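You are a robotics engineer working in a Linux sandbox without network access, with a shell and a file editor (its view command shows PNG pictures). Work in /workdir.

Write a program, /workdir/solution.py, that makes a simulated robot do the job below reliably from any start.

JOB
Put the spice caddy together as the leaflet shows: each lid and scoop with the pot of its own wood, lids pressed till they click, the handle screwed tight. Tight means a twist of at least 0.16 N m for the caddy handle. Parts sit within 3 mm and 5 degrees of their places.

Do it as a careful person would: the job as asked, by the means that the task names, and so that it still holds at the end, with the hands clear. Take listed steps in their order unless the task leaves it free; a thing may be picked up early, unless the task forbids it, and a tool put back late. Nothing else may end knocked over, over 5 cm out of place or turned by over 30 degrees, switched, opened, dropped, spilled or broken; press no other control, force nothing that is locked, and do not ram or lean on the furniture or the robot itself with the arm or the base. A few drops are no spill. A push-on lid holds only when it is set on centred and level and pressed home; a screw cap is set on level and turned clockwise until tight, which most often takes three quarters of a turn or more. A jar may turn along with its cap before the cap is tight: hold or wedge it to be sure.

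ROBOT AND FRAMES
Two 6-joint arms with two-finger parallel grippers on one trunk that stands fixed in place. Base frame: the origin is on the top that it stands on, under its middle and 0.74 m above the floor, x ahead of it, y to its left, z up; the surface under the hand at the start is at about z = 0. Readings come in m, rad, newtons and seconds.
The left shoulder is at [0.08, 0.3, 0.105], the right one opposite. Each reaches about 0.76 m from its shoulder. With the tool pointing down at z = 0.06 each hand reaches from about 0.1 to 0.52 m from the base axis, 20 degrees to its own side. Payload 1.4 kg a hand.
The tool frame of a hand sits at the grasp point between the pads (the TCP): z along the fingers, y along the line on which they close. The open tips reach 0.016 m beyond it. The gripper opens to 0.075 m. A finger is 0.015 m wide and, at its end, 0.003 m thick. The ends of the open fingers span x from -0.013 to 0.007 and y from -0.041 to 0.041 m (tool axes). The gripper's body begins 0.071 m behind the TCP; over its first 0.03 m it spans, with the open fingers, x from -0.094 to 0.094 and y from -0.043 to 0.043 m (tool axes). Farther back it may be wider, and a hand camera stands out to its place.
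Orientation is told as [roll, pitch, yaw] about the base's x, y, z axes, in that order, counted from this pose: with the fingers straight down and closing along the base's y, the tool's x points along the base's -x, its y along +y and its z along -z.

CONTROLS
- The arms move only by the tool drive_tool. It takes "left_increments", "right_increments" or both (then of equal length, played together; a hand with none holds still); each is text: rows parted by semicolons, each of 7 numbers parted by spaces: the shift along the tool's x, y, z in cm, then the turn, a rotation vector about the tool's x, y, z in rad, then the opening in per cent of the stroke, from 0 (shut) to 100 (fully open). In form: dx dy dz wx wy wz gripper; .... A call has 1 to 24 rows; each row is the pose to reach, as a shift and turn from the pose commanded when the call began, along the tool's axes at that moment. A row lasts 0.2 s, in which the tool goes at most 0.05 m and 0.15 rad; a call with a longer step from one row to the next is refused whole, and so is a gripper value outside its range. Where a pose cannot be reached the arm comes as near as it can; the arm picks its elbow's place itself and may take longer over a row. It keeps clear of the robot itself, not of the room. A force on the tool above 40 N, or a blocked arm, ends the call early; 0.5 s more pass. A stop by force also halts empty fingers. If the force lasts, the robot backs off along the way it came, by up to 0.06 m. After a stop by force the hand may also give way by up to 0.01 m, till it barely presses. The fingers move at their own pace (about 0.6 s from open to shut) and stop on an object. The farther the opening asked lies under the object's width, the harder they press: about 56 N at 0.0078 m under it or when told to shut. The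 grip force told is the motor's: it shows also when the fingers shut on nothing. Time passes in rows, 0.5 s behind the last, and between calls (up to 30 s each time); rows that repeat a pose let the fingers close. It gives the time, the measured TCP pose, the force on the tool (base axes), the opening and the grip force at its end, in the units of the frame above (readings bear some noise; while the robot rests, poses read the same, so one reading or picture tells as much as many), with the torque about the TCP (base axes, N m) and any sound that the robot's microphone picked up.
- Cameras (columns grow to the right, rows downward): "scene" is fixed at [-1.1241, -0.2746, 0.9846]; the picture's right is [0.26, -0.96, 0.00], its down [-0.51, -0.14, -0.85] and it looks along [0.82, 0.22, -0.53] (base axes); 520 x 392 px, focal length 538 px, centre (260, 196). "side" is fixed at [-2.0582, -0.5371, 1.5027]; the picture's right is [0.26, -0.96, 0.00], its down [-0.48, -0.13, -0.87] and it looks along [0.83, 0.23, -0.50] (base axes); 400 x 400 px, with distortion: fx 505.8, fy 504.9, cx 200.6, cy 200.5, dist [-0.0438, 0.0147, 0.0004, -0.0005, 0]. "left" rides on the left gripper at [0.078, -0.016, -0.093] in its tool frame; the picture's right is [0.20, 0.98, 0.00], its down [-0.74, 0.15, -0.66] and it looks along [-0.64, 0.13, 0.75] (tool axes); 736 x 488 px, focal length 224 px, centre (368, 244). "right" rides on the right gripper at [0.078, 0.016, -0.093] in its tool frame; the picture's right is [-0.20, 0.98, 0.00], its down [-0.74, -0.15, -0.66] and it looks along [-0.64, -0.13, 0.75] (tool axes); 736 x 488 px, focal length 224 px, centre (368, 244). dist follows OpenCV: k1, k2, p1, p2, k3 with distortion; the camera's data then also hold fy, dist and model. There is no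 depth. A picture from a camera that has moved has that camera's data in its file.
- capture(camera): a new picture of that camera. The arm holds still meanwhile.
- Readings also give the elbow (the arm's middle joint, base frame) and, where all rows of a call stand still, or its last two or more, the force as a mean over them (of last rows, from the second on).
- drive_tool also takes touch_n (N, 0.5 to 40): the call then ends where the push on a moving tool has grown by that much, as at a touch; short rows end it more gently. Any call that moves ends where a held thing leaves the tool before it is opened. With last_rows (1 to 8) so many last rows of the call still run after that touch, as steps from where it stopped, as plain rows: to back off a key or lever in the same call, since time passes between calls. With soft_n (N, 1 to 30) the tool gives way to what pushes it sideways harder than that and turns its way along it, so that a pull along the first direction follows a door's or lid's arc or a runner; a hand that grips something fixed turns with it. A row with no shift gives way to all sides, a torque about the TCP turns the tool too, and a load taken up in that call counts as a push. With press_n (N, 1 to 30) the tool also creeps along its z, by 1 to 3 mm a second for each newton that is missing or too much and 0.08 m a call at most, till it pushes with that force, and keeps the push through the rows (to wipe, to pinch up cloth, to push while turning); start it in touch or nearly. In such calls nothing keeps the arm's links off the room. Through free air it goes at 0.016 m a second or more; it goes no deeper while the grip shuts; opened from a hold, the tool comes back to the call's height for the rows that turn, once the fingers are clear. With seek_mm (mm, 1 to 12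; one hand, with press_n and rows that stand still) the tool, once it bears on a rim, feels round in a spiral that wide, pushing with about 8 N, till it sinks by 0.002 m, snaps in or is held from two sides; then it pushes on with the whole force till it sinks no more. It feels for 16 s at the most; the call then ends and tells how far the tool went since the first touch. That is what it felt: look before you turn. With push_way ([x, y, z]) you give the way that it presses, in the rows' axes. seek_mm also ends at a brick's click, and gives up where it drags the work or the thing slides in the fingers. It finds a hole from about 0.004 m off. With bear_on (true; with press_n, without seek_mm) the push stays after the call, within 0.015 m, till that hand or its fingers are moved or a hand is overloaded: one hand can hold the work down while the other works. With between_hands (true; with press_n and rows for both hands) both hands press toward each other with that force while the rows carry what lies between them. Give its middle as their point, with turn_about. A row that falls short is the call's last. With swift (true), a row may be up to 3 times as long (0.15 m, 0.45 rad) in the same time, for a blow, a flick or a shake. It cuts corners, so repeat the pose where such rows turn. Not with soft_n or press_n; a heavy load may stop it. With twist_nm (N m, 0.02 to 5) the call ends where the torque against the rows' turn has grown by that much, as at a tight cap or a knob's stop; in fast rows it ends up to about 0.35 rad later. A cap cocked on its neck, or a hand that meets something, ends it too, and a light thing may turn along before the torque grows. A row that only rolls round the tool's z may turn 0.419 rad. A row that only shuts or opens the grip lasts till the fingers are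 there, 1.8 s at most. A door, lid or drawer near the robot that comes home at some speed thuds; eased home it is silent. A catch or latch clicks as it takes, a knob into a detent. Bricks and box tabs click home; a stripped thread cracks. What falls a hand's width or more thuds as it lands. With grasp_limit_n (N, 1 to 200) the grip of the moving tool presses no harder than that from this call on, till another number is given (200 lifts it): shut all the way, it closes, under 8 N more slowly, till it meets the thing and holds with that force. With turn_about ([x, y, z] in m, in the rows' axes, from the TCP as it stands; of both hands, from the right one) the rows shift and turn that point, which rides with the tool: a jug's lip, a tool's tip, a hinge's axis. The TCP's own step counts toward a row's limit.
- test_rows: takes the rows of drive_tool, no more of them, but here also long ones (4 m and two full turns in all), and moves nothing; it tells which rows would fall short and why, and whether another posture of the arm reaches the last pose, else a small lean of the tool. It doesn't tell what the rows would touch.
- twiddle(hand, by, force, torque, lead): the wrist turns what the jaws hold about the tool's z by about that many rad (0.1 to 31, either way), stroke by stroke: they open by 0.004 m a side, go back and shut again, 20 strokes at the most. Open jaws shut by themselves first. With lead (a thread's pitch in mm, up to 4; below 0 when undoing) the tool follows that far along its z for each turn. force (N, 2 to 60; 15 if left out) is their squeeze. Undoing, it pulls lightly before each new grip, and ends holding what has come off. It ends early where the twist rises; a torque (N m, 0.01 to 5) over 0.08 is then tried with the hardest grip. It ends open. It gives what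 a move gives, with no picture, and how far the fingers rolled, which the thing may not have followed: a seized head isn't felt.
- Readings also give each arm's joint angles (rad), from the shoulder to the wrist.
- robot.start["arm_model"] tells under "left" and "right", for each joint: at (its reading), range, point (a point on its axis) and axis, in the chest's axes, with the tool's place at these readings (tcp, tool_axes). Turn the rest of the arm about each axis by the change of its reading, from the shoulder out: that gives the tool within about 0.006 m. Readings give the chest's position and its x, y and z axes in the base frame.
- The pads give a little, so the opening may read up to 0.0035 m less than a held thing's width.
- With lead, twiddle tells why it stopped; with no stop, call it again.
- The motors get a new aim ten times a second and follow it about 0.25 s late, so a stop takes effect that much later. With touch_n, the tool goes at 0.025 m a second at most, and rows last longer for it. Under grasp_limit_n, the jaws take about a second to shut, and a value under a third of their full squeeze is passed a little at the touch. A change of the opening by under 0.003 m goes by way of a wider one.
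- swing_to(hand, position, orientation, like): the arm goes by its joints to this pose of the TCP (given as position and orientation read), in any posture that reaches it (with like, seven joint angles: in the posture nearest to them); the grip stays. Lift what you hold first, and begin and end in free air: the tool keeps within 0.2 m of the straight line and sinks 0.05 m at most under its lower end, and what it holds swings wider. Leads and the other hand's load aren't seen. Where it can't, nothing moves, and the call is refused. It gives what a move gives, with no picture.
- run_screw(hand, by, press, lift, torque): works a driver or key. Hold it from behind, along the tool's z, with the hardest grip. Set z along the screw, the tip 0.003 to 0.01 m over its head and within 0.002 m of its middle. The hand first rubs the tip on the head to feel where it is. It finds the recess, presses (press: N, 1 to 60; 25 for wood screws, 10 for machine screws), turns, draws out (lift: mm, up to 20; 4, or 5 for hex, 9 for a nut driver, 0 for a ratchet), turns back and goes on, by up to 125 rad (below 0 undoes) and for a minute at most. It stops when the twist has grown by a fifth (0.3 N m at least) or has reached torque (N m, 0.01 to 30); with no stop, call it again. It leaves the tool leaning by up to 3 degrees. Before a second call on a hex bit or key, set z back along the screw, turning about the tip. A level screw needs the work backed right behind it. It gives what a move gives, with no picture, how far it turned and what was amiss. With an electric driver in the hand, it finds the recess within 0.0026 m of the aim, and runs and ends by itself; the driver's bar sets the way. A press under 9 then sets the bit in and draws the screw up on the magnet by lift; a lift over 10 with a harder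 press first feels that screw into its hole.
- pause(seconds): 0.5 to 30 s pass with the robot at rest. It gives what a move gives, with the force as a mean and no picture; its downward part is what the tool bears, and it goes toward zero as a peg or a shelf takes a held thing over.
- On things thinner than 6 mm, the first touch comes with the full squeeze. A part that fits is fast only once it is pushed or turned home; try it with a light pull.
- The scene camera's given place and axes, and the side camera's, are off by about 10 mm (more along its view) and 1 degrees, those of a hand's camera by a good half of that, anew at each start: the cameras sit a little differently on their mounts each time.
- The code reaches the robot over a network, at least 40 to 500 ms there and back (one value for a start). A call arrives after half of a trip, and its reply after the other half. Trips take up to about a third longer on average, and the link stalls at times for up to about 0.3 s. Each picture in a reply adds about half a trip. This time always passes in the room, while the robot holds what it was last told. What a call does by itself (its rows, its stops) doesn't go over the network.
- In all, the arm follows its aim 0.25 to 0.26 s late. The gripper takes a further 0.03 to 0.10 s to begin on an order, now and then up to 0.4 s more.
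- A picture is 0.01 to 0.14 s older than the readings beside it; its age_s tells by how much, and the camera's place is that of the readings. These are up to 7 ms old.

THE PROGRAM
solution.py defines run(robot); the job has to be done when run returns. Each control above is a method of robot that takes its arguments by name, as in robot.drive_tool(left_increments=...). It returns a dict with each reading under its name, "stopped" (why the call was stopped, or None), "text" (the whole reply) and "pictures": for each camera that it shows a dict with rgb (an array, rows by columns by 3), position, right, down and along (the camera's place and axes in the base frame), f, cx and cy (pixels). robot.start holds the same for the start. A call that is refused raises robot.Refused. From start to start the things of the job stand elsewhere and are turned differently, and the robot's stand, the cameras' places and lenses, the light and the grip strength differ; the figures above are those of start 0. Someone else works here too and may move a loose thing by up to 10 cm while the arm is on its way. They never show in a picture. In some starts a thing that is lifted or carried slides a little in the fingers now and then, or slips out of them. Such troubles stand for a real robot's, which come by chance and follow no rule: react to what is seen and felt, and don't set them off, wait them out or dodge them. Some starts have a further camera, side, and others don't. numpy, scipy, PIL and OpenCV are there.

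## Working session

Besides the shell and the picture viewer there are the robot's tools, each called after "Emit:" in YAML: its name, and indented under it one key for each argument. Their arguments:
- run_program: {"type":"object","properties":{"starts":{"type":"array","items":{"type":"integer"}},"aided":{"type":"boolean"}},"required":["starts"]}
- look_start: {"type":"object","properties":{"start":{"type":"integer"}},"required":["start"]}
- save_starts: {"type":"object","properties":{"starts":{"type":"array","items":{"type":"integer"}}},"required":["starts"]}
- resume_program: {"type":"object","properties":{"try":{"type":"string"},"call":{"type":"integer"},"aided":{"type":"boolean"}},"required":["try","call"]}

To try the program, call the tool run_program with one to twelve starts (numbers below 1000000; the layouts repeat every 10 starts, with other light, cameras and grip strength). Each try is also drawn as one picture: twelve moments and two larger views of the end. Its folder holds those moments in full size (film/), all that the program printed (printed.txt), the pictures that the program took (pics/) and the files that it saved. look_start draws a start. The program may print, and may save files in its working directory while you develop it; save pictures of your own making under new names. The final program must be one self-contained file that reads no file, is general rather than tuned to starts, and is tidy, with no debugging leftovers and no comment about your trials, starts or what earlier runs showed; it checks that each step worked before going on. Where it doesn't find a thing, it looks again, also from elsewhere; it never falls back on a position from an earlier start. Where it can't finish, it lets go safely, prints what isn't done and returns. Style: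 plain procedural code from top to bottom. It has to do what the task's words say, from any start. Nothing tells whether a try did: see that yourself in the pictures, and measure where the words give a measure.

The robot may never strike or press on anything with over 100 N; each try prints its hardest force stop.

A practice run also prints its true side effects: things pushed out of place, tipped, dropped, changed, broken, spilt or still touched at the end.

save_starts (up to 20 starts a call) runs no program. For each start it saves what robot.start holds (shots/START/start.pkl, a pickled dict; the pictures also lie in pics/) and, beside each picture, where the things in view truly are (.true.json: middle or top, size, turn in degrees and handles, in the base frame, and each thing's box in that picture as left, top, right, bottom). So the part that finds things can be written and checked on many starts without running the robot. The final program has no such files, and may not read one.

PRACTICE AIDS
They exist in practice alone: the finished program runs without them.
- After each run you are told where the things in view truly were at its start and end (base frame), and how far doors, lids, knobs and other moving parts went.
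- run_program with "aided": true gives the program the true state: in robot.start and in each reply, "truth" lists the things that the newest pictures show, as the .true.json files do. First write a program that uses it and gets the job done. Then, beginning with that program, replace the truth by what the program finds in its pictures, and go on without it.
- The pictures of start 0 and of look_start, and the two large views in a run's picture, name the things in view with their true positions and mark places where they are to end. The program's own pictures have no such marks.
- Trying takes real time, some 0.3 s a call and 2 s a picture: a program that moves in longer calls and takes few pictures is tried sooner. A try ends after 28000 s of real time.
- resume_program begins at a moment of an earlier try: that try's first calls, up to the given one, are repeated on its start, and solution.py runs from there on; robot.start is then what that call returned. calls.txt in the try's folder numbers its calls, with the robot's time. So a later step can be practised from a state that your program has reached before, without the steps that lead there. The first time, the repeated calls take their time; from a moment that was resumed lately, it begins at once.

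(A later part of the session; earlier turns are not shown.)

```bash
cd /workdir; cat src/30_arm* src/40_fit* src/50_belief*
```

```text
# ---------------------------------------------------------------- the arms
# The six joints of an arm: base, shoulder, elbow, wrist pitch, wrist yaw and roll.

SIDES = {"left": 1, "right": -1}
UPPER_ARM, FOREARM, FOREARM_BEND, WRIST = 0.264, np.hypot(0.245, 0.06), np.arctan2(0.06, 0.245), 0.074
LOWEST = np.array([-2.583, -1.536, 0.035, -1.536, 0.035, -2.059])
HIGHEST = np.array([3.019, 2.059, 3.054, 1.536, 3.107, 2.059])
DOWN = turn("y", np.pi)
TOOL = DOWN @ shift(0.044, 0, 0.1664)
STROKE = 75 * MM
NUDGES = np.vstack([np.zeros(6), 1e-5 * np.eye(6)])


def other_hand(hand):
    return "left" if hand == "right" else "right"


def arm_base(hand):
    return np.array([0.06, 0.3 * SIDES[hand], 0.105])


def links(hand, joints):
    """The poses of upper arm, forearm, wrist and tool at these joint angles."""
    side, q = SIDES[hand], np.moveaxis(np.asarray(joints, float), -1, 0)
    upper = shift(*arm_base(hand)) @ turn("z", -side * q[0]) @ shift(0.02) @ turn("y", q[1])
    fore = upper @ shift(z=UPPER_ARM) @ turn("y", q[2] - FOREARM_BEND)
    wrist = fore @ shift(z=FOREARM) @ turn("y", q[3] + FOREARM_BEND - np.pi)
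    tool = wrist @ shift(z=-WRIST) @ turn("x", side * (q[4] - np.pi / 2)) @ turn("z", side * q[5]) @ TOOL
    return upper, fore, wrist, tool


def tool_at(hand, joints):
    return links(hand, joints)[3]


def levers_of(poses):
    """How a pose shifts and turns with each joint, from the poses that NUDGES of the joints give."""
    origin = shift(*poses[0, :3, 3])
    return np.array([to_vector(inv(origin) @ pose @ inv(poses[0]) @ origin) for pose in poses[1:]]).T / NUDGES.max()


def joints_for(hand, tool):
    """The joint angles that bring the tool to these poses; not a number beyond the arm's length."""
    side, flange = SIDES[hand], tool @ inv(TOOL)
    x, y, z = np.moveaxis(flange[..., :3, 3] - arm_base(hand), -1, 0)
    bearing = np.arctan2(y, x)
    local = turn("z", -bearing) @ flange
    pitch = np.arctan2(local[..., 0, 2], local[..., 2, 2])
    yaw = np.arcsin(np.clip(-local[..., 1, 2], -1, 1))
    roll = np.arctan2(local[..., 1, 0], local[..., 1, 1])
    out, up = np.hypot(x, y) - 0.02 + WRIST * np.sin(pitch), z + WRIST * np.cos(pitch)
    cosine = (out ** 2 + up ** 2 - UPPER_ARM ** 2 - FOREARM ** 2) / (2 * UPPER_ARM * FOREARM)
    bend = np.arccos(np.where(np.abs(cosine) <= 1, cosine, np.nan))
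    shoulder = np.arctan2(out, up) - np.arctan2(FOREARM * np.sin(bend), UPPER_ARM + FOREARM * np.cos(bend))
    elbow = bend + FOREARM_BEND
    return np.stack([-side * bearing, shoulder, elbow, pitch + np.pi - shoulder - elbow,
                     side * yaw + np.pi / 2, side * roll], axis=-1)


def leeway(joints):
    """How far the joints are from their limits and the elbow from being straight."""
    lowest = np.maximum(LOWEST, [-9, -9, FOREARM_BEND + 0.15, -9, 0.3, -9])
    highest = np.minimum(HIGHEST, [9, 9, 9, 9, np.pi - 0.3, 9])
    return np.nan_to_num(np.minimum(joints - lowest, highest - joints).min(axis=-1), nan=-1.0)


def facing(heading, pitch):
    """The tool pointing down, turned to a heading, its fingers then pitched forward."""
    return turn("z", heading) @ turn("y", -np.asarray(pitch)) @ DOWN


def read_pose(reply, hand):
    pose = shift(*reply[hand + "_position"])
    pose[:3, :3] = Rotation.from_euler("xyz", reply[hand + "_orientation"]).as_matrix()
    return pose @ DOWN


# ---------------------------------------------------------------- fitting shapes to a picture

def project(view, points):
    """The pixels of points given in the camera's frame."""
    return points[..., :2] / np.maximum(points[..., 2:], 1e-3) * view["f"] + view["centre"]


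def inside_picture(view, pixels, border=4):
    height, width = view["rgb"].shape[:2]
    return ((pixels >= border) & (pixels <= np.array([width, height]) - 1 - border)).all(axis=-1)


def sample(image, pixels):
    pixels = pixels.astype(np.float32)
    return cv2.remap(image, pixels[..., 0], pixels[..., 1], cv2.INTER_CUBIC, borderMode=cv2.BORDER_REPLICATE)


def hidden(points, form, pose, swell):
    """Which points, in the camera's frame, lie behind a shape swollen by so much."""
    back = inv(pose)
    start, eye = apply(back, points), back[:3, 3]
    rays = unit(start - eye)
    result = np.zeros(len(points), bool)
    for piece in form["pieces"]:
        middle = piece["middle"] - eye
        near = middle @ middle - (rays @ middle) ** 2 < (piece["radius"] + 2 * abs(swell)) ** 2
        if near.any():
            normals, offsets = piece["planes"][:, :3], piece["planes"][:, 3] - swell
            here, there = start[near] @ normals.T + offsets, normals @ eye + offsets
            crossing = here / np.where(np.abs(here - there) < 1e-12, 1e-12, here - there)
            enter = np.where(here > 0, np.where(there > 0, 2.0, crossing), 0.0).max(axis=1)
            result[near] |= enter < np.where(there > 0, crossing, 1.0).min(axis=1)
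    return result


def visible_edges(view, form, pose, others):
    """The edges of a shape at a pose in the camera's frame that the camera sees past the others."""
    edges = form["edges"]
    ray = unit(inv(pose)[:3, 3] - edges["at"])
    first, second = dot(edges["face"], ray), dot(edges["other"], ray)
    lit = (edges["rim"] != 0) & (first > 0.15) & ((second > 0.15) | (edges["rim"] == INNER) & (second < 0))
    index = np.nonzero(lit | (edges["rim"] == 0) & ((first > 0) != (second > 0)))[0]
    points = apply(pose, edges["at"][index])
    keep = inside_picture(view, project(view, points)) & (points[:, 2] > 0.02)
    beyond = 2 if form["round"] else 1  # a turned part's edges don't show against the part itself
    keep[keep] = ~hidden(points[keep] * beyond, form, pose, -0.5 * MM) | lit[index][keep]
    for other, other_pose, swell in others:
        keep[keep] = ~hidden(points[keep], other, other_pose, swell)
    index, points = index[keep], points[keep]
    lit, face, other = lit[index], edges["face"][index], edges["other"][index]
    plane = np.cross(edges["along"][index], ray[index])
    plane *= np.sign(dot(plane, np.where(lit[:, None], other, face + other)))[:, None]
    pixels = project(view, points)
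    length = norm(project(view, points + edges["along"][index] @ pose[:3, :3].T) - pixels, axis=1)
    return {"index": index, "at": edges["at"][index], "pixels": pixels, "lit": lit,
            "outward": unit((plane @ pose[:3, :3].T)[:, :2]), "weight": np.minimum(length / 3, 1)}


def find_steps(view, edges, reach):
    """For each edge, how far outward the picture's step in colour lies, and how strong it is."""
    offsets = np.arange(-reach - 1.5, reach + 1.6, 0.5)
    across = edges["pixels"][:, None] + offsets[:, None] * edges["outward"][:, None]
    along = (edges["outward"][:, ::-1] * [1, -1])[:, None]
    colours = sum(sample(view["rgb"], across + k * along) for k in (-1, 0, 1)) / 3
    inner = unit(colours[:, :2].sum(axis=1))
    change = colours[:, -2:].sum(axis=1) - colours[:, :2].sum(axis=1)
    shading = 0.95 if reach > 2 else 0.75  # a step in brightness alone may be mere shading
    change = unit(change - shading * dot(change, inner)[:, None] * inner)
    change[edges["lit"]] = -unit(np.ones(3))
    slope = dot(colours[:, 2:] - colours[:, :-2], change[:, None])
    peak = (slope[:, 1:-1] >= slope[:, :-2]) & (slope[:, 1:-1] >= slope[:, 2:])
    near = np.exp(-0.5 * (offsets[2:-2] / reach) ** 2)
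    best = np.argmax(slope[:, 1:-1] * peak * near, axis=1)
    rows = np.arange(len(best))
    before, top, after = (slope[rows, best + k] for k in range(3))
    fine = np.clip(0.25 * (before - after) / np.minimum(before - 2 * top + after, -1e-6), -0.25, 0.25)
    return offsets[best + 2] + fine, np.maximum(top, 0) * peak[rows, best]


def fit(view, form, guess, spread, others=(), reaches=(8, 5, 3, 2, 2), start=None):
    """Moves a shape from a guess at its pose in the camera's frame onto the picture's edges.

    spread is the guess's covariance. Gives the pose, the number and the share of its visible
    edges that the picture bears out, and the curvature and the pull of their misses.
    """
    pose, prior = guess if start is None else start, inv(spread)
    for reach in reaches:
        edges = visible_edges(view, form, pose, others)
        if edges["weight"].sum() < 8:
            return {"pose": guess, "support": 0.0, "count": 0.0}
        offset, strength = find_steps(view, edges, reach)
        found = edges["pixels"] + offset[:, None] * edges["outward"]
        trust = edges["weight"] * np.clip((strength - 2) / 8, 0, 1) / max(1.0, reach / 4) ** 2
        step = np.zeros(6)
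        for _ in range(4):
            pose = pose @ to_pose(step)
            points = apply(pose, edges["at"])
            miss = dot(found - project(view, points), edges["outward"])
            slopes = np.c_[edges["outward"], -dot(edges["outward"], points[:, :2]) / points[:, 2]]
            slopes = (slopes * view["f"] / points[:, 2:]) @ pose[:3, :3]
            slopes = np.c_[slopes, np.cross(edges["at"], slopes)]
            weight = trust / (1 + (miss / (0.3 * reach)) ** 2)
            curvature, pull = slopes.T @ (slopes * weight[:, None]), slopes.T @ (weight * miss)
            drift = to_vector(inv(guess) @ pose)
            step = np.linalg.solve(curvature + prior, pull - prior @ drift)
    tolerance = 0.6 + 0.25 * MM * view["f"] / points[:, 2]
    met = edges["weight"] * ((np.abs(miss) < tolerance) & (strength > 3))
    return {"pose": pose, "support": met.sum() / edges["weight"].sum(), "count": met.sum(),
            "rim support": (met @ edges["lit"] + 3) / (edges["weight"] @ edges["lit"] + 3),
            "curvature": curvature, "pull": pull, "strain": np.sqrt(drift @ prior @ drift)}


def fit_widely(view, form, guess, spread, others=()):
    """The best of fits from several starts, as far apart as the guess's doubt asks for."""
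    best = fit(view, form, guess, spread, others)
    if best["support"] < 0.85:
        sideways = np.c_[np.eye(2), -guess[:2, 3] / guess[2, 3]] @ guess[:3, :3] @ np.eye(3, 6)
        steps = spread @ sideways.T @ inv(np.linalg.cholesky(sideways @ spread @ sideways.T)).T
        for angle in np.arange(6) * np.pi / 3:
            start = guess @ to_pose(steps @ [1.6 * np.cos(angle), 1.6 * np.sin(angle)])
            other = fit(view, form, guess, spread, others, (12, 8, 5, 3, 2, 2), start)
            if other["count"] * other["support"] > best["count"] * best["support"]:
                best = other
            if best["support"] > 0.85:
                break
    return best


def silhouette(view, form, pose):
    """The pixels that a shape covers."""
    mask = np.zeros(view["rgb"].shape[:2], np.uint8)
    for piece in form["pieces"]:
        points = apply(pose, piece["points"])
        if (points[:, 2] > 0.01).any():
            corners = np.clip(project(view, points), -2e4, 2e4) * 16
            cv2.fillConvexPoly(mask, cv2.convexHull(corners.astype(np.int32)), 1, cv2.LINE_8, 4)
    return mask > 0


# ---------------------------------------------------------------- what is known, and how well
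# One Kalman filter holds each arm's joint offsets, the pose of its base, the slack by which its
# tool is off besides, and the poses of the things.

THINGS = ["board", "leaflet", "rest", *PLACES]
STATES = {name: slice(6 * k, 6 * k + 6) for k, name in
          enumerate([hand + part for hand in SIDES for part in ("", " base", " slack")] + THINGS)}
OFFSET_DOUBT = np.diag(np.square(np.array([0.6, 0.6, 0.6, 2.5, 1.8, 2.5]) * DEG))
BASE_DOUBT = np.diag(np.square([9 * MM, 3 * MM, 4 * MM, 0.3 * DEG, 0.3 * DEG, 0.3 * DEG]))
BASE_ERROR = shift(z=-3 * MM) @ turn("y", -1 * DEG)
SLACK_DOUBT = doubt(2.5 * MM, 3.5 * MM, 0.5 * DEG, 0.4 * DEG)
SLACK_JITTER = doubt(0.5 * MM, 0.5 * MM, 0.15 * DEG, 0.15 * DEG)
SHAPE_DOUBT = doubt(0.15 * MM, 0.15 * MM, 0.1 * DEG, 0.1 * DEG)


def nominal_mount(hand):
    """The hand camera's pose in the tool's frame, as drawn."""
    side = SIDES[hand]
    mount = shift(0.0774, -0.016 * side, -0.0939)
    mount[:3, :3] = np.array([[0.2028 * side, 0.9792, 0], [-0.7386, 0.153 * side, -0.6565],
                              [-0.6429, 0.1331 * side, 0.7543]]).T
    return to_pose(to_vector(mount))


def new_job(robot):
    job = SimpleNamespace(robot=robot, reply=robot.start, doubt=np.zeros((6 * len(STATES),) * 2),
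                          offsets={}, mounts={}, table_colour={}, openings={}, joints={}, leads={}, attended={},
                          poses={}, lost={}, held={}, fitted=[], fast=[], unsure=set(), heard=[], detours=[], tried=[],
                          viewpoints=[], rounds=0, random=np.random.default_rng(0))
    for hand in SIDES:
        job.offsets[hand], job.mounts[hand] = np.zeros(6), nominal_mount(hand)
        job.openings[hand], job.leads[hand] = STROKE, np.zeros(6)
        job.joints[hand] = job.attended[hand] = joints_for(hand, read_pose(robot.start, hand))
        job.doubt[STATES[hand], STATES[hand]] = OFFSET_DOUBT
        believe(job, hand + " base", shift(*arm_base(hand)) @ BASE_ERROR, BASE_DOUBT)
        believe(job, hand + " slack", np.eye(4), SLACK_DOUBT)
    return job


def own_axes(name, pose):
    """Takes a small move into a thing's own axes. How a round part is turned about its axis neither shows nor matters."""
    return adjoint(pose) * np.c_[[1, 1, 1, 1, 1, not (name in SHAPES and SHAPES[name]["round"])]]


def believe(job, name, pose, spread, on=None):
    """Starts afresh with a thing at a pose, perhaps on another thing; its spread is given in level axes."""
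    turned, state = own_axes(name, inv(pose) @ shift(*pose[:3, 3])), STATES[name]
    job.poses[name] = pose
    job.doubt[state, :] = job.doubt[:, state] = 0
    if on:
        lever = adjoint(inv(pose) @ job.poses[on])
        job.doubt[state, :] = lever @ job.doubt[STATES[on], :]
        job.doubt[:, state] = job.doubt[:, STATES[on]] @ lever.T
    job.doubt[state, state] += turned @ spread @ turned.T
    for part in job.fitted if name == "board" else []:
        believe(job, part, pose @ PLACES[part], doubt(0.7 * MM, 0.5 * MM, 0.7 * DEG, 2 * DEG), name)


def forget(job, name):
    """Drops a thing from what is known, but for keeping clear of where it was. The parts fitted to the board go with it."""
    for gone in [name] + (job.fitted if name == "board" else []):
        if gone in job.poses:
            job.lost[gone] = job.poses.pop(gone)


def loosen(job, name, spread):
    """Allows for a thing having moved. The parts fitted to the board move with it."""
    slopes = np.zeros((len(job.doubt), 6))
    for moved in [name] + (job.fitted if name == "board" else []):
        slopes[STATES[moved]] = own_axes(moved, inv(job.poses[moved]) @ shift(*job.poses[name][:3, 3]))
    job.doubt = job.doubt + slopes @ spread @ slopes.T


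def true_tool(job, hand, joints=None):
    """Where the tool truly is at these joint readings, or now."""
    joints = job.joints[hand] if joints is None else joints
    base = job.poses[hand + " base"] @ shift(*-arm_base(hand))
    return base @ tool_at(hand, joints + job.offsets[hand]) @ job.poses[hand + " slack"]


def joints_to_reach(job, hand, tool):
    """The joint readings at which the tool truly is at these poses."""
    base = job.poses[hand + " base"] @ shift(*-arm_base(hand))
    return joints_for(hand, inv(base) @ tool @ inv(job.poses[hand + " slack"])) - job.offsets[hand]


def camera_of(job, view):
    return true_tool(job, view["hand"], view["joints"]) @ job.mounts[view["hand"]]


def expect(job, view, name):
    """A thing's pose in the camera's frame, and how that changes with the filter's states."""
    hand = view["hand"]
    tools = true_tool(job, hand, view["joints"] + NUDGES)
    lever = -adjoint(inv(job.poses[name]) @ tools[0])
    slopes = np.zeros((6, len(job.doubt)))
    slopes[:, STATES[name]], slopes[:, STATES[hand + " slack"]] = np.eye(6), lever
    slopes[:, STATES[hand + " base"]] = -adjoint(inv(job.poses[name]) @ job.poses[hand + " base"])
    slopes[:, STATES[hand]] = lever @ levers_of(inv(tools[0]) @ tools)
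    return inv(tools[0] @ job.mounts[hand]) @ job.poses[name], slopes


def learn(job, view, name, seen):
    """Takes a fit of a thing into the filter."""
    taken = np.zeros(len(job.doubt))
    for _ in range(3):
        pose, slopes = expect(job, view, name)
        spread = slopes @ job.doubt @ slopes.T + SHAPE_DOUBT
        gain = job.doubt @ slopes.T @ inv(np.eye(6) + seen["curvature"] @ spread)
        miss = to_vector(inv(seen["pose"]) @ pose) - slopes @ taken
        step = gain @ (seen["pull"] - seen["curvature"] @ miss) - taken
        for hand in SIDES:
            job.offsets[hand] = job.offsets[hand] + step[STATES[hand]]
        for other, pose in job.poses.items():
            job.poses[other] = pose @ to_pose(step[STATES[other]])
        taken += step
    job.doubt = job.doubt - gain @ seen["curvature"] @ slopes @ job.doubt
    job.doubt = (job.doubt + job.doubt.T) / 2


def standing(job):
    """The things that stand somewhere, and are known to."""
    return [name for name in THINGS if name in job.poses]


def in_hand(job, view, but=None):
    """The fingers and what they hold: shapes, their poses in the camera's frame and their margins."""
    back, held = inv(job.mounts[view["hand"]]), job.held.get(view["hand"])
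    load = [(SHAPES[held["name"]], back @ held["pose"], 1.5 * MM)] if held and held["name"] != but else []
    return [(view["fingers"], back, 1.2 * MM)] + load


def in_the_way(job, view, but=None):
    """All that may hide a thing from the camera."""
    back = inv(camera_of(job, view))
    return in_hand(job, view, but) + [(SHAPES[name], back @ job.poses[name], 0.0 if name in ("board", "rest") else 2 * MM)
                                      for name in standing(job) if name != but]


def showing(job, view, name):
    """How much of a thing's edges a picture should show."""
    pose = inv(camera_of(job, view)) @ job.poses[name]
    return visible_edges(view, SHAPES[name], pose, in_the_way(job, view, name))["weight"].sum()


def sight(job, view, name, least=0.7):
    """Looks for a thing where it is expected and learns from it. None means that it is out of view."""
    if showing(job, view, name) < 20:
        return None
    pose, slopes = expect(job, view, name)
    others = in_the_way(job, view, name)
    seen = fit_widely(view, SHAPES[name], pose, slopes @ job.doubt @ slopes.T + SHAPE_DOUBT, others)
    found = bool(seen["support"] >= least and seen["strain"] < 5)
    note("   see", name, round(seen["support"], 2), round(seen["count"]), round(seen.get("strain", 0), 1), to_vector(inv(pose) @ seen["pose"]) / [MM, MM, MM, DEG, DEG, DEG])
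    if found:
        learn(job, view, name, seen)
    return found


def make_view(job, hand, picture):
    camera = shift(*picture["position"])
    camera[:3, :3] = np.array([picture["right"], picture["down"], picture["along"]]).T
    return {"hand": hand, "rgb": picture["rgb"].astype(np.float32), "f": picture["f"],
            "centre": np.array([picture["cx"], picture["cy"]]) - 0.5,
            "joints": joints_for(hand, to_pose(to_vector(camera)) @ inv(nominal_mount(hand))),
            "fingers": fingers_shape(min(job.reply[hand + "_opening"], STROKE))}


def attend(job, view):
    """Turns to a picture: the more the arm's posture differs from the last one, the less its slack is known."""
    hand = view["hand"]
    name, change = hand + " slack", (view["joints"] - job.attended[hand]) * [0.4, 1, 1, 0.5, 0.7, 0.4]
    kept, state = np.exp(-change @ change / 2), STATES[name]
    job.poses[name], job.attended[hand] = to_pose(kept * to_vector(job.poses[name])), view["joints"]
    job.doubt[state, :] *= kept
    job.doubt[:, state] *= kept
    job.doubt[state, state] += (1 - kept ** 2) * SLACK_DOUBT + SLACK_JITTER


def measure_mount(job, hand, views):
    """Finds where the camera sits on the hand from the fingers in its pictures; tells whether they bear it out."""
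    guess = inv(nominal_mount(hand))
    spread = adjoint(inv(guess)) @ doubt(4 * MM, 9 * MM, 0.35 * DEG, 0.35 * DEG) @ adjoint(inv(guess)).T
    rough = max((fit_widely(view, view["fingers"], shift(z=depth * MM) @ guess, spread)
                 for view in views for depth in (-20, 0, 20)), key=lambda seen: seen["count"] * seen["support"])
    fits = sorted((fit(view, view["fingers"], guess, spread, (), (3, 2, 2), rough["pose"]) for view in views),
                  key=lambda seen: -seen["count"])[:3]
    job.mounts[hand] = inv(guess @ to_pose(np.median([to_vector(inv(guess) @ seen["pose"]) for seen in fits], axis=0)))
    note("mount", hand, [round(seen["support"], 2) for seen in fits], (job.mounts[hand] - nominal_mount(hand))[:3, 3] / MM)
    return fits[0]["support"] > 0.8
```

```bash
cd /workdir; cat src/70_move* src/75_look*
```

```text
# ---------------------------------------------------------------- keeping clear

# Balls that cover a finger (z, y beyond its pad, radius, the x of each) and the rest of the hand.
FINGER_BALLS = np.array([(x, y, z, r) for z, y, r, row in (
    (14, 1.4, 1.5, (-4.3, 0, 4.3)), (5, 2.4, 2.5, (-12, -5, 3.3)), (-4, 3.2, 3.5, (-20, -9, 2.5)),
    (-13, 4, 4.5, (-27, -17, -8, 1.5)), (-26, 7.5, 7, (-37, -24, -12, -1)), (-40, 11, 9.5, (-48, -33, -18, -3)),
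    (-55, 15, 12, (-60, -42, -24, -6))) for x in row]) * MM
BODY_BALLS = np.array([(x, y, -80, 21) for x in (-75, -53, -31, -8) for y in (-24, 0, 24)]
                      + [(-44, 0, z, 38) for z in (-115, -145, -175)] + [(20, 0, -113, 14), (50, 0, -113, 14)]) * MM
TRUNK_BALLS = np.array([(0, 0, 0.02, 0.06), (0, 0, 0.07, 0.06)]
                       + [(-0.24 * (z - 0.1), 0, z, 0.04) for z in np.arange(0.1, 0.7, 0.03)])
FOOT_BALLS = np.array([(0, 0, z, 0.055) for z in (-0.08, -0.04, 0, 0.04)]
                      + [(x, y, -0.115, 0.03) for x in (-0.02, 0.02) for y in (-0.08, -0.05, 0.05, 0.08)])


def carried(poses, balls):
    """Balls (x, y, z, radius) given in the frame of these poses."""
    centres = balls[:, :3] @ np.swapaxes(poses[..., :3, :3], -1, -2) + poses[..., None, :3, 3]
    return np.concatenate([centres, np.broadcast_to(balls[:, 3:], centres.shape[:-1] + (1,))], axis=-1)


def hand_balls(hand, opening):
    finger = FINGER_BALLS + [0, opening / 2, 0, 0]
    return np.vstack([finger, finger * [1, -1, 1, 1], BODY_BALLS, [(0.088, -0.016 * SIDES[hand], -0.108, 0.022)]])


def link_balls(hand, joints):
    upper, fore, wrist, _ = links(hand, joints)
    return np.concatenate([carried(pose, np.array([(0, 0, z, 0.05) for z in np.linspace(*span)]))
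                           for pose, span in ((upper, (0.1, UPPER_ARM, 4)), (fore, (0.06, FOREARM, 5)),
                                              (wrist, (-WRIST, -WRIST, 1)))], axis=-2)


def part_balls(name):
    """Balls that cover a part, in its own frame."""
    points = SHAPES[name]["edges"]["at"]
    cells = np.unique(np.rint(points / (12 * MM)), axis=0, return_index=True)[1]
    return np.c_[points[cells], np.full(len(cells), 2 * MM)]


def gaps_to(form, pose, balls):
    """How far each ball is from a shape, up to 0.06 m."""
    x, y, z, length, width, rounding, height = form["blocks"].T
    points, gaps = apply(inv(pose), balls[..., :3]), np.full(balls.shape[:-1], 0.06)
    extent = np.array([(np.abs(x) + length + rounding).max(), (np.abs(y) + width + rounding).max(), (z + height).max()])
    near = (np.abs(points) < extent + 0.06 + balls[..., 3:]).all(axis=-1)
    px, py, pz = points[near].T[..., None]
    aside = np.hypot(np.maximum(np.abs(px - x) - length, 0), np.maximum(np.abs(py - y) - width, 0)) - rounding
    above = np.abs(pz - z) - height
    distance = np.hypot(np.maximum(aside, 0), np.maximum(above, 0)) + np.minimum(np.maximum(aside, above), 0)
    gaps[near] = np.minimum(0.06, distance.min(axis=-1) - balls[near][:, 3])
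    return gaps


def gaps_to_things(job, balls, but=()):
    """How far each ball is from each thing that stands about, or stood there when it was last seen."""
    poses = {**job.lost, **job.poses}
    return [gaps_to(SHAPES[name], poses[name], balls) for name in THINGS if name in poses and name not in but]


def room(job, balls, but=()):
    """How far each ball is from the nearest thing, up to 0.06 m."""
    return np.min([np.full(balls.shape[:-1], 0.06), *gaps_to_things(job, balls, but)], axis=0)


def robot_balls(other, joints):
    """What one hand has to keep clear of on the robot: the trunk, both arms' feet and the other arm."""
    return np.vstack([TRUNK_BALLS, link_balls(other, joints), carried(tool_at(other, joints), hand_balls(other, STROKE)[-18:])]
                     + [carried(shift(*arm_base(side)), FOOT_BALLS) for side in SIDES])


def between(balls, others):
    """How far each ball is from the nearest of the others."""
    return (cdist(balls[..., :3].reshape(-1, 3), others[:, :3]) - others[:, 3]).min(axis=1).reshape(balls.shape[:-1]) - balls[..., 3]


def clearance(job, hand, joints, opening, load=None):
    """The gaps from the arm, the hand and its load to each obstacle, at each row of joint readings."""
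    balls = hand_balls(hand, opening)
    if load:
        balls = np.vstack([balls, carried(load["pose"], part_balls(load["name"]))])
    balls, arm = carried(true_tool(job, hand, joints), balls), link_balls(hand, joints)
    gaps = [balls[..., 2] - balls[..., 3], between(balls, robot_balls(other_hand(hand), job.joints[other_hand(hand)])),
            between(arm, TRUNK_BALLS), *gaps_to_things(job, np.concatenate([balls, arm], axis=-2))]
    return np.stack([gap.min(axis=-1) for gap in gaps], axis=-1)


def pose_steps(poses):
    """The shift and the turn from each pose to the next."""
    cosine = (dot(poses[1:, :3, :3], poses[:-1, :3, :3]).sum(axis=-1) - 1) / 2
    return norm(np.diff(poses[:, :3, 3], axis=0), axis=1), np.arccos(np.clip(cosine, -1, 1))


def joint_line(hand, start, end, stride, swing):
    """Joint angles from start to end, in steps of the tool no longer than a stride and a swing."""
    shifts, turns = pose_steps(tool_at(hand, np.linspace(start, end, 11)))
    return np.linspace(start, end, 1 + max(1, int(np.ceil(10 * max(shifts.max() / stride, turns.max() / swing)))))


def lookout(hand, bearing, pitch, shoulder=-0.3, wrist=1.48):
    """The arm drawn up, with its camera looking out over the table."""
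    return np.array([-SIDES[hand] * bearing, shoulder, np.pi - pitch - shoulder - wrist, wrist, np.pi / 2, 0])


PARKED = {"left": lookout("left", 50 * DEG, 10 * DEG), "right": lookout("right", -20 * DEG, 10 * DEG)}


def find_route(job, hand, start, end):
    """The shortest way by up to two further postures that keeps clear of everything, or None."""
    load, bearings = job.held.get(hand), -SIDES[hand] * np.array([start[0], end[0]])
    opening = job.reply[hand + "_opening"] if load else job.openings[hand]
    vias = [lookout(hand, bearing, 15 * DEG, shoulder) for bearing in bearings for shoulder in (-0.3, -0.55)]
    vias += [np.minimum(joints_for(hand, raised(tool_at(hand, joints), rise)), HIGHEST - 0.07)
             for joints in (start, end) for rise in (0.03, 0.06, 0.1, 0.15)]
    for choice in job.random.uniform([bearings.min() - 0.3, 0, -0.6, 0.9], [bearings.max() + 0.3, 0.7, 0.7, 1.48], (40, 4)):
        vias.append(np.r_[lookout(hand, *choice)[:4], (start[4:] + end[4:]) / 2])
    nodes = np.array([start, end] + [via for via in vias if leeway(np.array(via)) > 0.04])
    tools, gaps = tool_at(hand, nodes)[:, :3, 3], clearance(job, hand, nodes, opening, load)
    lengths = cdist(tools, tools) + 0.08 * cdist(nodes, nodes)
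    least = {}

    def margin(a, b):
        """The margin that a stretch keeps; less is asked to an obstacle near a start or an end that has less to it."""
        if (a, b) not in least:
            line = joint_line(hand, nodes[a], nodes[b], 0.012, 0.1)
            gap = clearance(job, hand, line, opening, load)
            away = cdist(tool_at(hand, line)[:, :3, 3], tools[:2])[..., None]
            allowed = (gaps[:2] - 2 * MM + 0.15 * away).min(axis=1)
            least[a, b] = np.where(gap >= allowed, 1.0, gap).min()
        return least[a, b]

    for wanted in (0.022, 0.012, 0.005):
        free = [k for k in range(2, len(nodes)) if gaps[k].min() > wanted]
        routes = [(0, 1)] + [(0, a, 1) for a in free] + [(0, a, b, 1) for a in free for b in free if a != b]
        for route in sorted(routes, key=lambda route: sum(lengths[a, b] for a, b in zip(route, route[1:]))):
            stretches = sorted(zip(route, route[1:]), key=lambda pair: min(pair) > 1)
            if all(margin(a, b) > wanted for a, b in stretches):
                return nodes[list(route)]
    return None


# ---------------------------------------------------------------- moving

class Setback(Exception):
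    """A step did not work out, and has to be tried anew."""


# How far each joint's command runs ahead before friction lets the joint follow, and the torque per radian beyond that.
PLAY = np.array([2.3, 6.3, 6.7, 5.6, 3.9, 2.3]) * 1e-3
STIFFNESS = np.array([80, 80, 80, 10, 10, 10])


def drive(job, hand, line, touching=False, play=PLAY, **options):
    """Plays rows of joint readings, making up for the joints' play; gives why it was stopped, if it was.

    In free air, what a joint falls short is put down to friction, and the next call adds to it.
    While touching, it is put down to the touch, and the next call takes it back.
    """
    start = last = job.joints[hand]
    orders, lead = [start + job.leads[hand]], np.clip(job.leads[hand], -play, play)
    for joints in line:
        moves = np.abs(joints - last) > 1.2e-3
        lead, last = np.where(moves, play * np.sign(joints - last), lead), np.where(moves, joints, last)
        orders += list(joint_line(hand, orders[-1], last + lead, 0.045, 0.14)[1:])
    poses, per_cent = tool_at(hand, orders), 100 * job.openings[hand] / STROKE
    for first in range(0, len(poses) - 1, 24):
        steps = [to_vector(inv(poses[first]) @ pose) for pose in poses[first + 1:first + 25]]
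        rows = [" ".join(f"{number:.4f}" for number in (*100 * step[:3], *step[3:], per_cent)) for step in steps]
        try:
            job.reply = job.robot.drive_tool(**{hand + "_increments": "; ".join(rows)}, **options)
        except job.robot.Refused as refusal:
            raise Setback(f"a move of the {hand} arm was refused: {refusal}")
        job.heard.append(job.reply.get("heard", ""))
        if job.reply["stopped"]:
            break
    job.joints[hand] = joints_for(hand, read_pose(job.reply, hand))
    job.leads[hand] = orders[-1] - job.joints[hand]
    if not touching or job.reply["stopped"]:
        followed = (job.joints[hand] - start) * np.sign(lead) > 3e-3
        job.leads[hand] = np.where(followed, PLAY * np.sign(lead), np.clip(job.leads[hand], -PLAY, PLAY))
    note("drive", hand[0], len(poses) - 1, options or "", "miss", (read_pose(job.reply, hand) - tool_at(hand, line[-1]))[:3, 3] / MM, "F", job.reply[hand + "_ft_force"], job.reply[hand + "_opening"], job.reply["stopped"] or "", {k: v for k, v in job.reply.items() if not k.startswith(("left", "right", "chest", "te", "time", "stopped", "pictures", "truth"))} or "")
    return job.reply["stopped"]


def follow(job, hand, line, rests=2, touching=False):
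    """Goes along rows of joint readings, and comes to rest at the last."""
    if drive(job, hand, [*line] + [line[-1]] * rests, touching):
        raise Setback(f"the {hand} arm was stopped: {job.reply['stopped']}")


def travel(job, hand, joints):
    """Brings the arm into a posture, round whatever is in the way."""
    route = find_route(job, hand, job.joints[hand], joints)
    if route is None:
        raise Setback(f"there is no clear way for the {hand} arm")
    note("travel", hand, len(route), (joints / DEG).round())
    follow(job, hand, np.vstack([joint_line(hand, a, b, 0.035, 0.12) for a, b in zip(route, route[1:])])[1:])
    if norm((tool_at(hand, job.joints[hand]) - tool_at(hand, joints))[:3, 3]) > 0.03:
        raise Setback(f"the {hand} arm did not get where it was sent")


def straight(job, hand, tool, stride=0.012):
    """The joint readings on the tool's straight way to a pose."""
    now = true_tool(job, hand)
    step = to_vector(inv(now) @ tool)
    count = 1 + int(max(norm(step[:3]) / stride, norm(step[3:]) / 0.08))
    line = joints_to_reach(job, hand, np.array([now @ to_pose(step * k / count) for k in range(1, count + 1)]))
    if np.isnan(line).any():
        raise Setback(f"the {hand} arm cannot reach that far")
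    return line


def nudge(job, hand, tool, point, touching=False, pace=0.012):
    """Eases the tool toward a pose, caring most for where a point of it comes to be sideways.

    A joint that turns back lands less surely than one that goes on, so it is left still where the others can make up for it.
    """
    joints = job.joints[hand]
    wanted = straight(job, hand, tool)[-1] - joints
    levers = levers_of(true_tool(job, hand, joints + wanted + NUDGES) @ shift(*point))
    levers /= np.array([0.3 * MM, 0.3 * MM, 1.2 * MM, 0.5 * DEG, 0.5 * DEG, 0.7 * DEG])[:, None]
    choices = []
    for free in map(np.array, product([False, True], repeat=6)):
        step = np.zeros(6)
        step[free] = np.linalg.lstsq(levers[:, free], levers @ wanted, rcond=None)[0]
        scatter = free * (0.5e-3 + 0.25 * np.abs(PLAY * np.sign(step) - np.clip(job.leads[hand], -PLAY, PLAY)))
        choices.append((np.sum((levers @ (step - wanted)) ** 2) + np.sum((levers * scatter) ** 2), step))
    step = min(choices, key=lambda choice: choice[0])[1]
    follow(job, hand, np.linspace(joints, joints + step, 3 + int(np.abs(step).max() / pace))[1:], 2, touching)


def relax(job, hand):
    """Takes back the part of the command that presses on something."""
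    drive(job, hand, [job.joints[hand]] * 2, True, 0 * PLAY)


def bearing_down(job, hand, joints, point, force):
    """The joint angles to ask for so that, at these, a point of the tool presses straight down with a force."""
    return joints - force * levers_of(true_tool(job, hand, joints + NUDGES) @ shift(*point))[2] / STIFFNESS


def set_fingers(job, hand, opening, **options):
    job.openings[hand] = min(opening, STROKE)
    drive(job, hand, [job.joints[hand]], True, **options)


# ---------------------------------------------------------------- looking

LOOKOUTS = {"left": [(70, 35), (15, 35), (-45, 35), (-85, 10), (-10, 10), (65, 10)],
            "right": [(0, 35), (55, 35), (95, 10), (20, 10)]}


def park(job, hand):
    if np.abs(job.joints[hand] - PARKED[hand]).max() > 0.15:
        travel(job, hand, PARKED[hand])


def take_view(job, hand):
    """Takes a picture; another one if the hand has not come to rest."""
    for _ in range(3):
        view = make_view(job, hand, job.robot.capture(camera=hand)["pictures"][hand])
        moved = norm((tool_at(hand, view["joints"]) - tool_at(hand, job.joints[hand]))[:3, 3])
        job.leads[hand] = job.leads[hand] + job.joints[hand] - view["joints"]
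        job.joints[hand] = view["joints"]
        if moved < 2 * MM:
            break
    attend(job, view)
    note("VIEW")
    return view


def check_things(job, view, but=None):
    """Learns from the things near the camera, the plainest first; gives those that it has seen."""
    camera = camera_of(job, view)[:3, 3]
    names = [name for name in standing(job) if name != but and norm(job.poses[name][:3, 3] - camera) < 0.45]
    return [name for name in sorted(names, key=lambda name: -showing(job, view, name)) if sight(job, view, name)]


def viewpoint(job, hand, point, distance):
    """A posture in which the hand's camera looks down on a point, unlike those tried lately; and what speaks against it."""
    base = arm_base(hand)
    aside, out, up, pitch, spin = (grid.ravel() for grid in np.meshgrid(
        [-0.35, 0, 0.35], np.arange(0.14, 0.63, 0.06), [0.1, 0.14, 0.19, 0.25] if "board" in job.poses else [0.21, 0.26], np.arange(0, 51, 10) * DEG, [-1.0, 0, 1.0]))
    bearing = np.arctan2(*(point - base)[1::-1]) + aside
    tools = shift(base[0] + out * np.cos(bearing), base[1] + out * np.sin(bearing), up) @ facing(bearing + spin, pitch)
    joints, cameras = joints_to_reach(job, hand, tools), tools @ job.mounts[hand]
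    rays, seen = point - cameras[:, :3, 3], (inv(cameras) @ np.r_[point, 1])[:, :3]
    costs = ((np.log(norm(rays, axis=1) / distance) / 0.25) ** 2 + (np.arccos(-unit(rays)[:, 2]) / 0.6) ** 2
             + (1 - unit(seen) @ unit(np.array([0, -0.4, 1]))) / 0.04 + 0.2 * spin ** 2)
    for earlier in job.viewpoints[-6:]:
        costs += 4 * np.exp(-(norm(cameras[:, :3, 3] - earlier, axis=1) / 0.06) ** 2)
    best = np.argsort(np.where(leeway(joints) > 0.08, costs, np.inf))[:80]
    sight_lines = np.concatenate([np.linspace(cameras[best, :3, 3], point, 12, axis=1)[:, :-2], np.zeros((80, 10, 1))], axis=2)
    costs = costs[best] + 10 * (np.minimum(room(job, sight_lines), between(sight_lines, TRUNK_BALLS)).min(axis=1) < 0.01)
    costs[clearance(job, hand, joints[best], STROKE, job.held.get(hand)).min(axis=1) < 0.03] = np.inf
    return joints[best[np.argmin(costs)]], costs.min()


def look_down_on(job, point, distance):
    """Takes a picture of a point from nearby, with the hand that suits it better."""
    choices = {hand: viewpoint(job, hand, point, distance) for hand in job.held or SIDES}
    hand = min(choices, key=lambda hand: choices[hand][1])
    if not np.isfinite(choices[hand][1]):
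        raise Setback("no hand can get a closer look")
    park(job, other_hand(hand))
    if hand not in job.held:
        job.openings[hand] = STROKE
    job.viewpoints.append((true_tool(job, hand, choices[hand][0]) @ job.mounts[hand])[:3, 3])
    travel(job, hand, choices[hand][0])
    return take_view(job, hand)


def look_round(job):
    """Takes pictures of the whole table with both hands, from other places each time."""
    views, aside = [], (0, 14, -14)[job.rounds % 3]
    job.rounds += 1
    for hand, lookouts in LOOKOUTS.items():
        for bearing, pitch in lookouts:
            with suppress(Setback):
                travel(job, hand, lookout(hand, (bearing + aside) * DEG, pitch * DEG))
                views.append(take_view(job, hand))
    return views


def get_ready(job):
    """Draws both arms up, and gets to know their cameras; gives the pictures taken."""
    views = [make_view(job, hand, job.robot.start["pictures"][hand]) for hand in SIDES]
    for hand in SIDES:
        bearing = -SIDES[hand] * job.joints[hand][0]
        follow(job, hand, straight(job, hand, shift(*true_tool(job, hand)[:2, 3], 0.16) @ facing(bearing, 8 * DEG), 0.03), 0)
        follow(job, hand, [lookout(hand, bearing, 25 * DEG)], 0)
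    for _ in range(3):
        views += look_round(job)
        own = {hand: [view for view in views if view["hand"] == hand] for hand in SIDES}
        if all(measure_mount(job, hand, own[hand]) for hand in SIDES):
            for hand in SIDES:
                measure_table_colour(job, hand, own[hand])
            return views
    raise Setback("the hand cameras do not show the fingers")


def weed_out(job, views):
    """Learns from the pictures, and forgets the loose things that they do not bear out."""
    votes = dict.fromkeys(standing(job), 0)
    for view in views:
        attend(job, view)
        for name in sorted(votes, key=lambda name: -showing(job, view, name)):
            votes[name] += {None: 0, True: 3, False: -1}[sight(job, view, name)]
    for name in votes:
        if votes[name] < 0 and name not in job.fitted:
            note("weeded", name)
            forget(job, name)
            if name != "board":
                del job.lost[name]


def take_stock(job, views):
    """Finds what is not yet known in pictures of the whole table; gives the places of what stays unexplained."""
    if "board" not in job.poses:
        find_board(job, [view for view in views if view["hand"] == "left"]) or find_board(job, views)
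    weed_out(job, views)
    find_table(job, views)
    for name, find in (("leaflet", find_leaflet), ("rest", find_rest)):
        if name not in job.poses:
            find(job, views)
    for least in (0.8, 0.6):
        unexplained = find_parts(job, views, loose_parts(job), least)
    weed_out(job, views)
    return unexplained


def loose_parts(job):
    return [name for name in PLACES if name not in job.fitted + [held["name"] for held in job.held.values()]]


def search_near(job, name, point, distance):
    """Looks for a thing from nearby; tells whether it is found."""
    view = look_down_on(job, point, distance)
    check_things(job, view)
    if name == "board":
        find_board(job, [view])
    else:
        find_parts(job, [view], loose_parts(job), 0.65)
    return name in job.poses


def search(job, name):
    """Finds a thing anew: round where it last was, then all over the table, then at whatever is unexplained."""
    if name in job.lost:
        point = job.lost[name][:3, 3] * [1, 1, 0]
        if any(search_near(job, name, point, distance) for distance in (0.28, 0.28, 0.33)):
            return
    for hand in SIDES:
        park(job, hand)
    unexplained, visited = take_stock(job, look_round(job)), []
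    for point in unexplained:
        if name not in job.poses and all(norm(point - other) > 0.06 for other in visited):
            visited.append(point)
            search_near(job, name, point, 0.2)
    if name not in job.poses:
        raise Setback(f"the {name} is not to be found")
```

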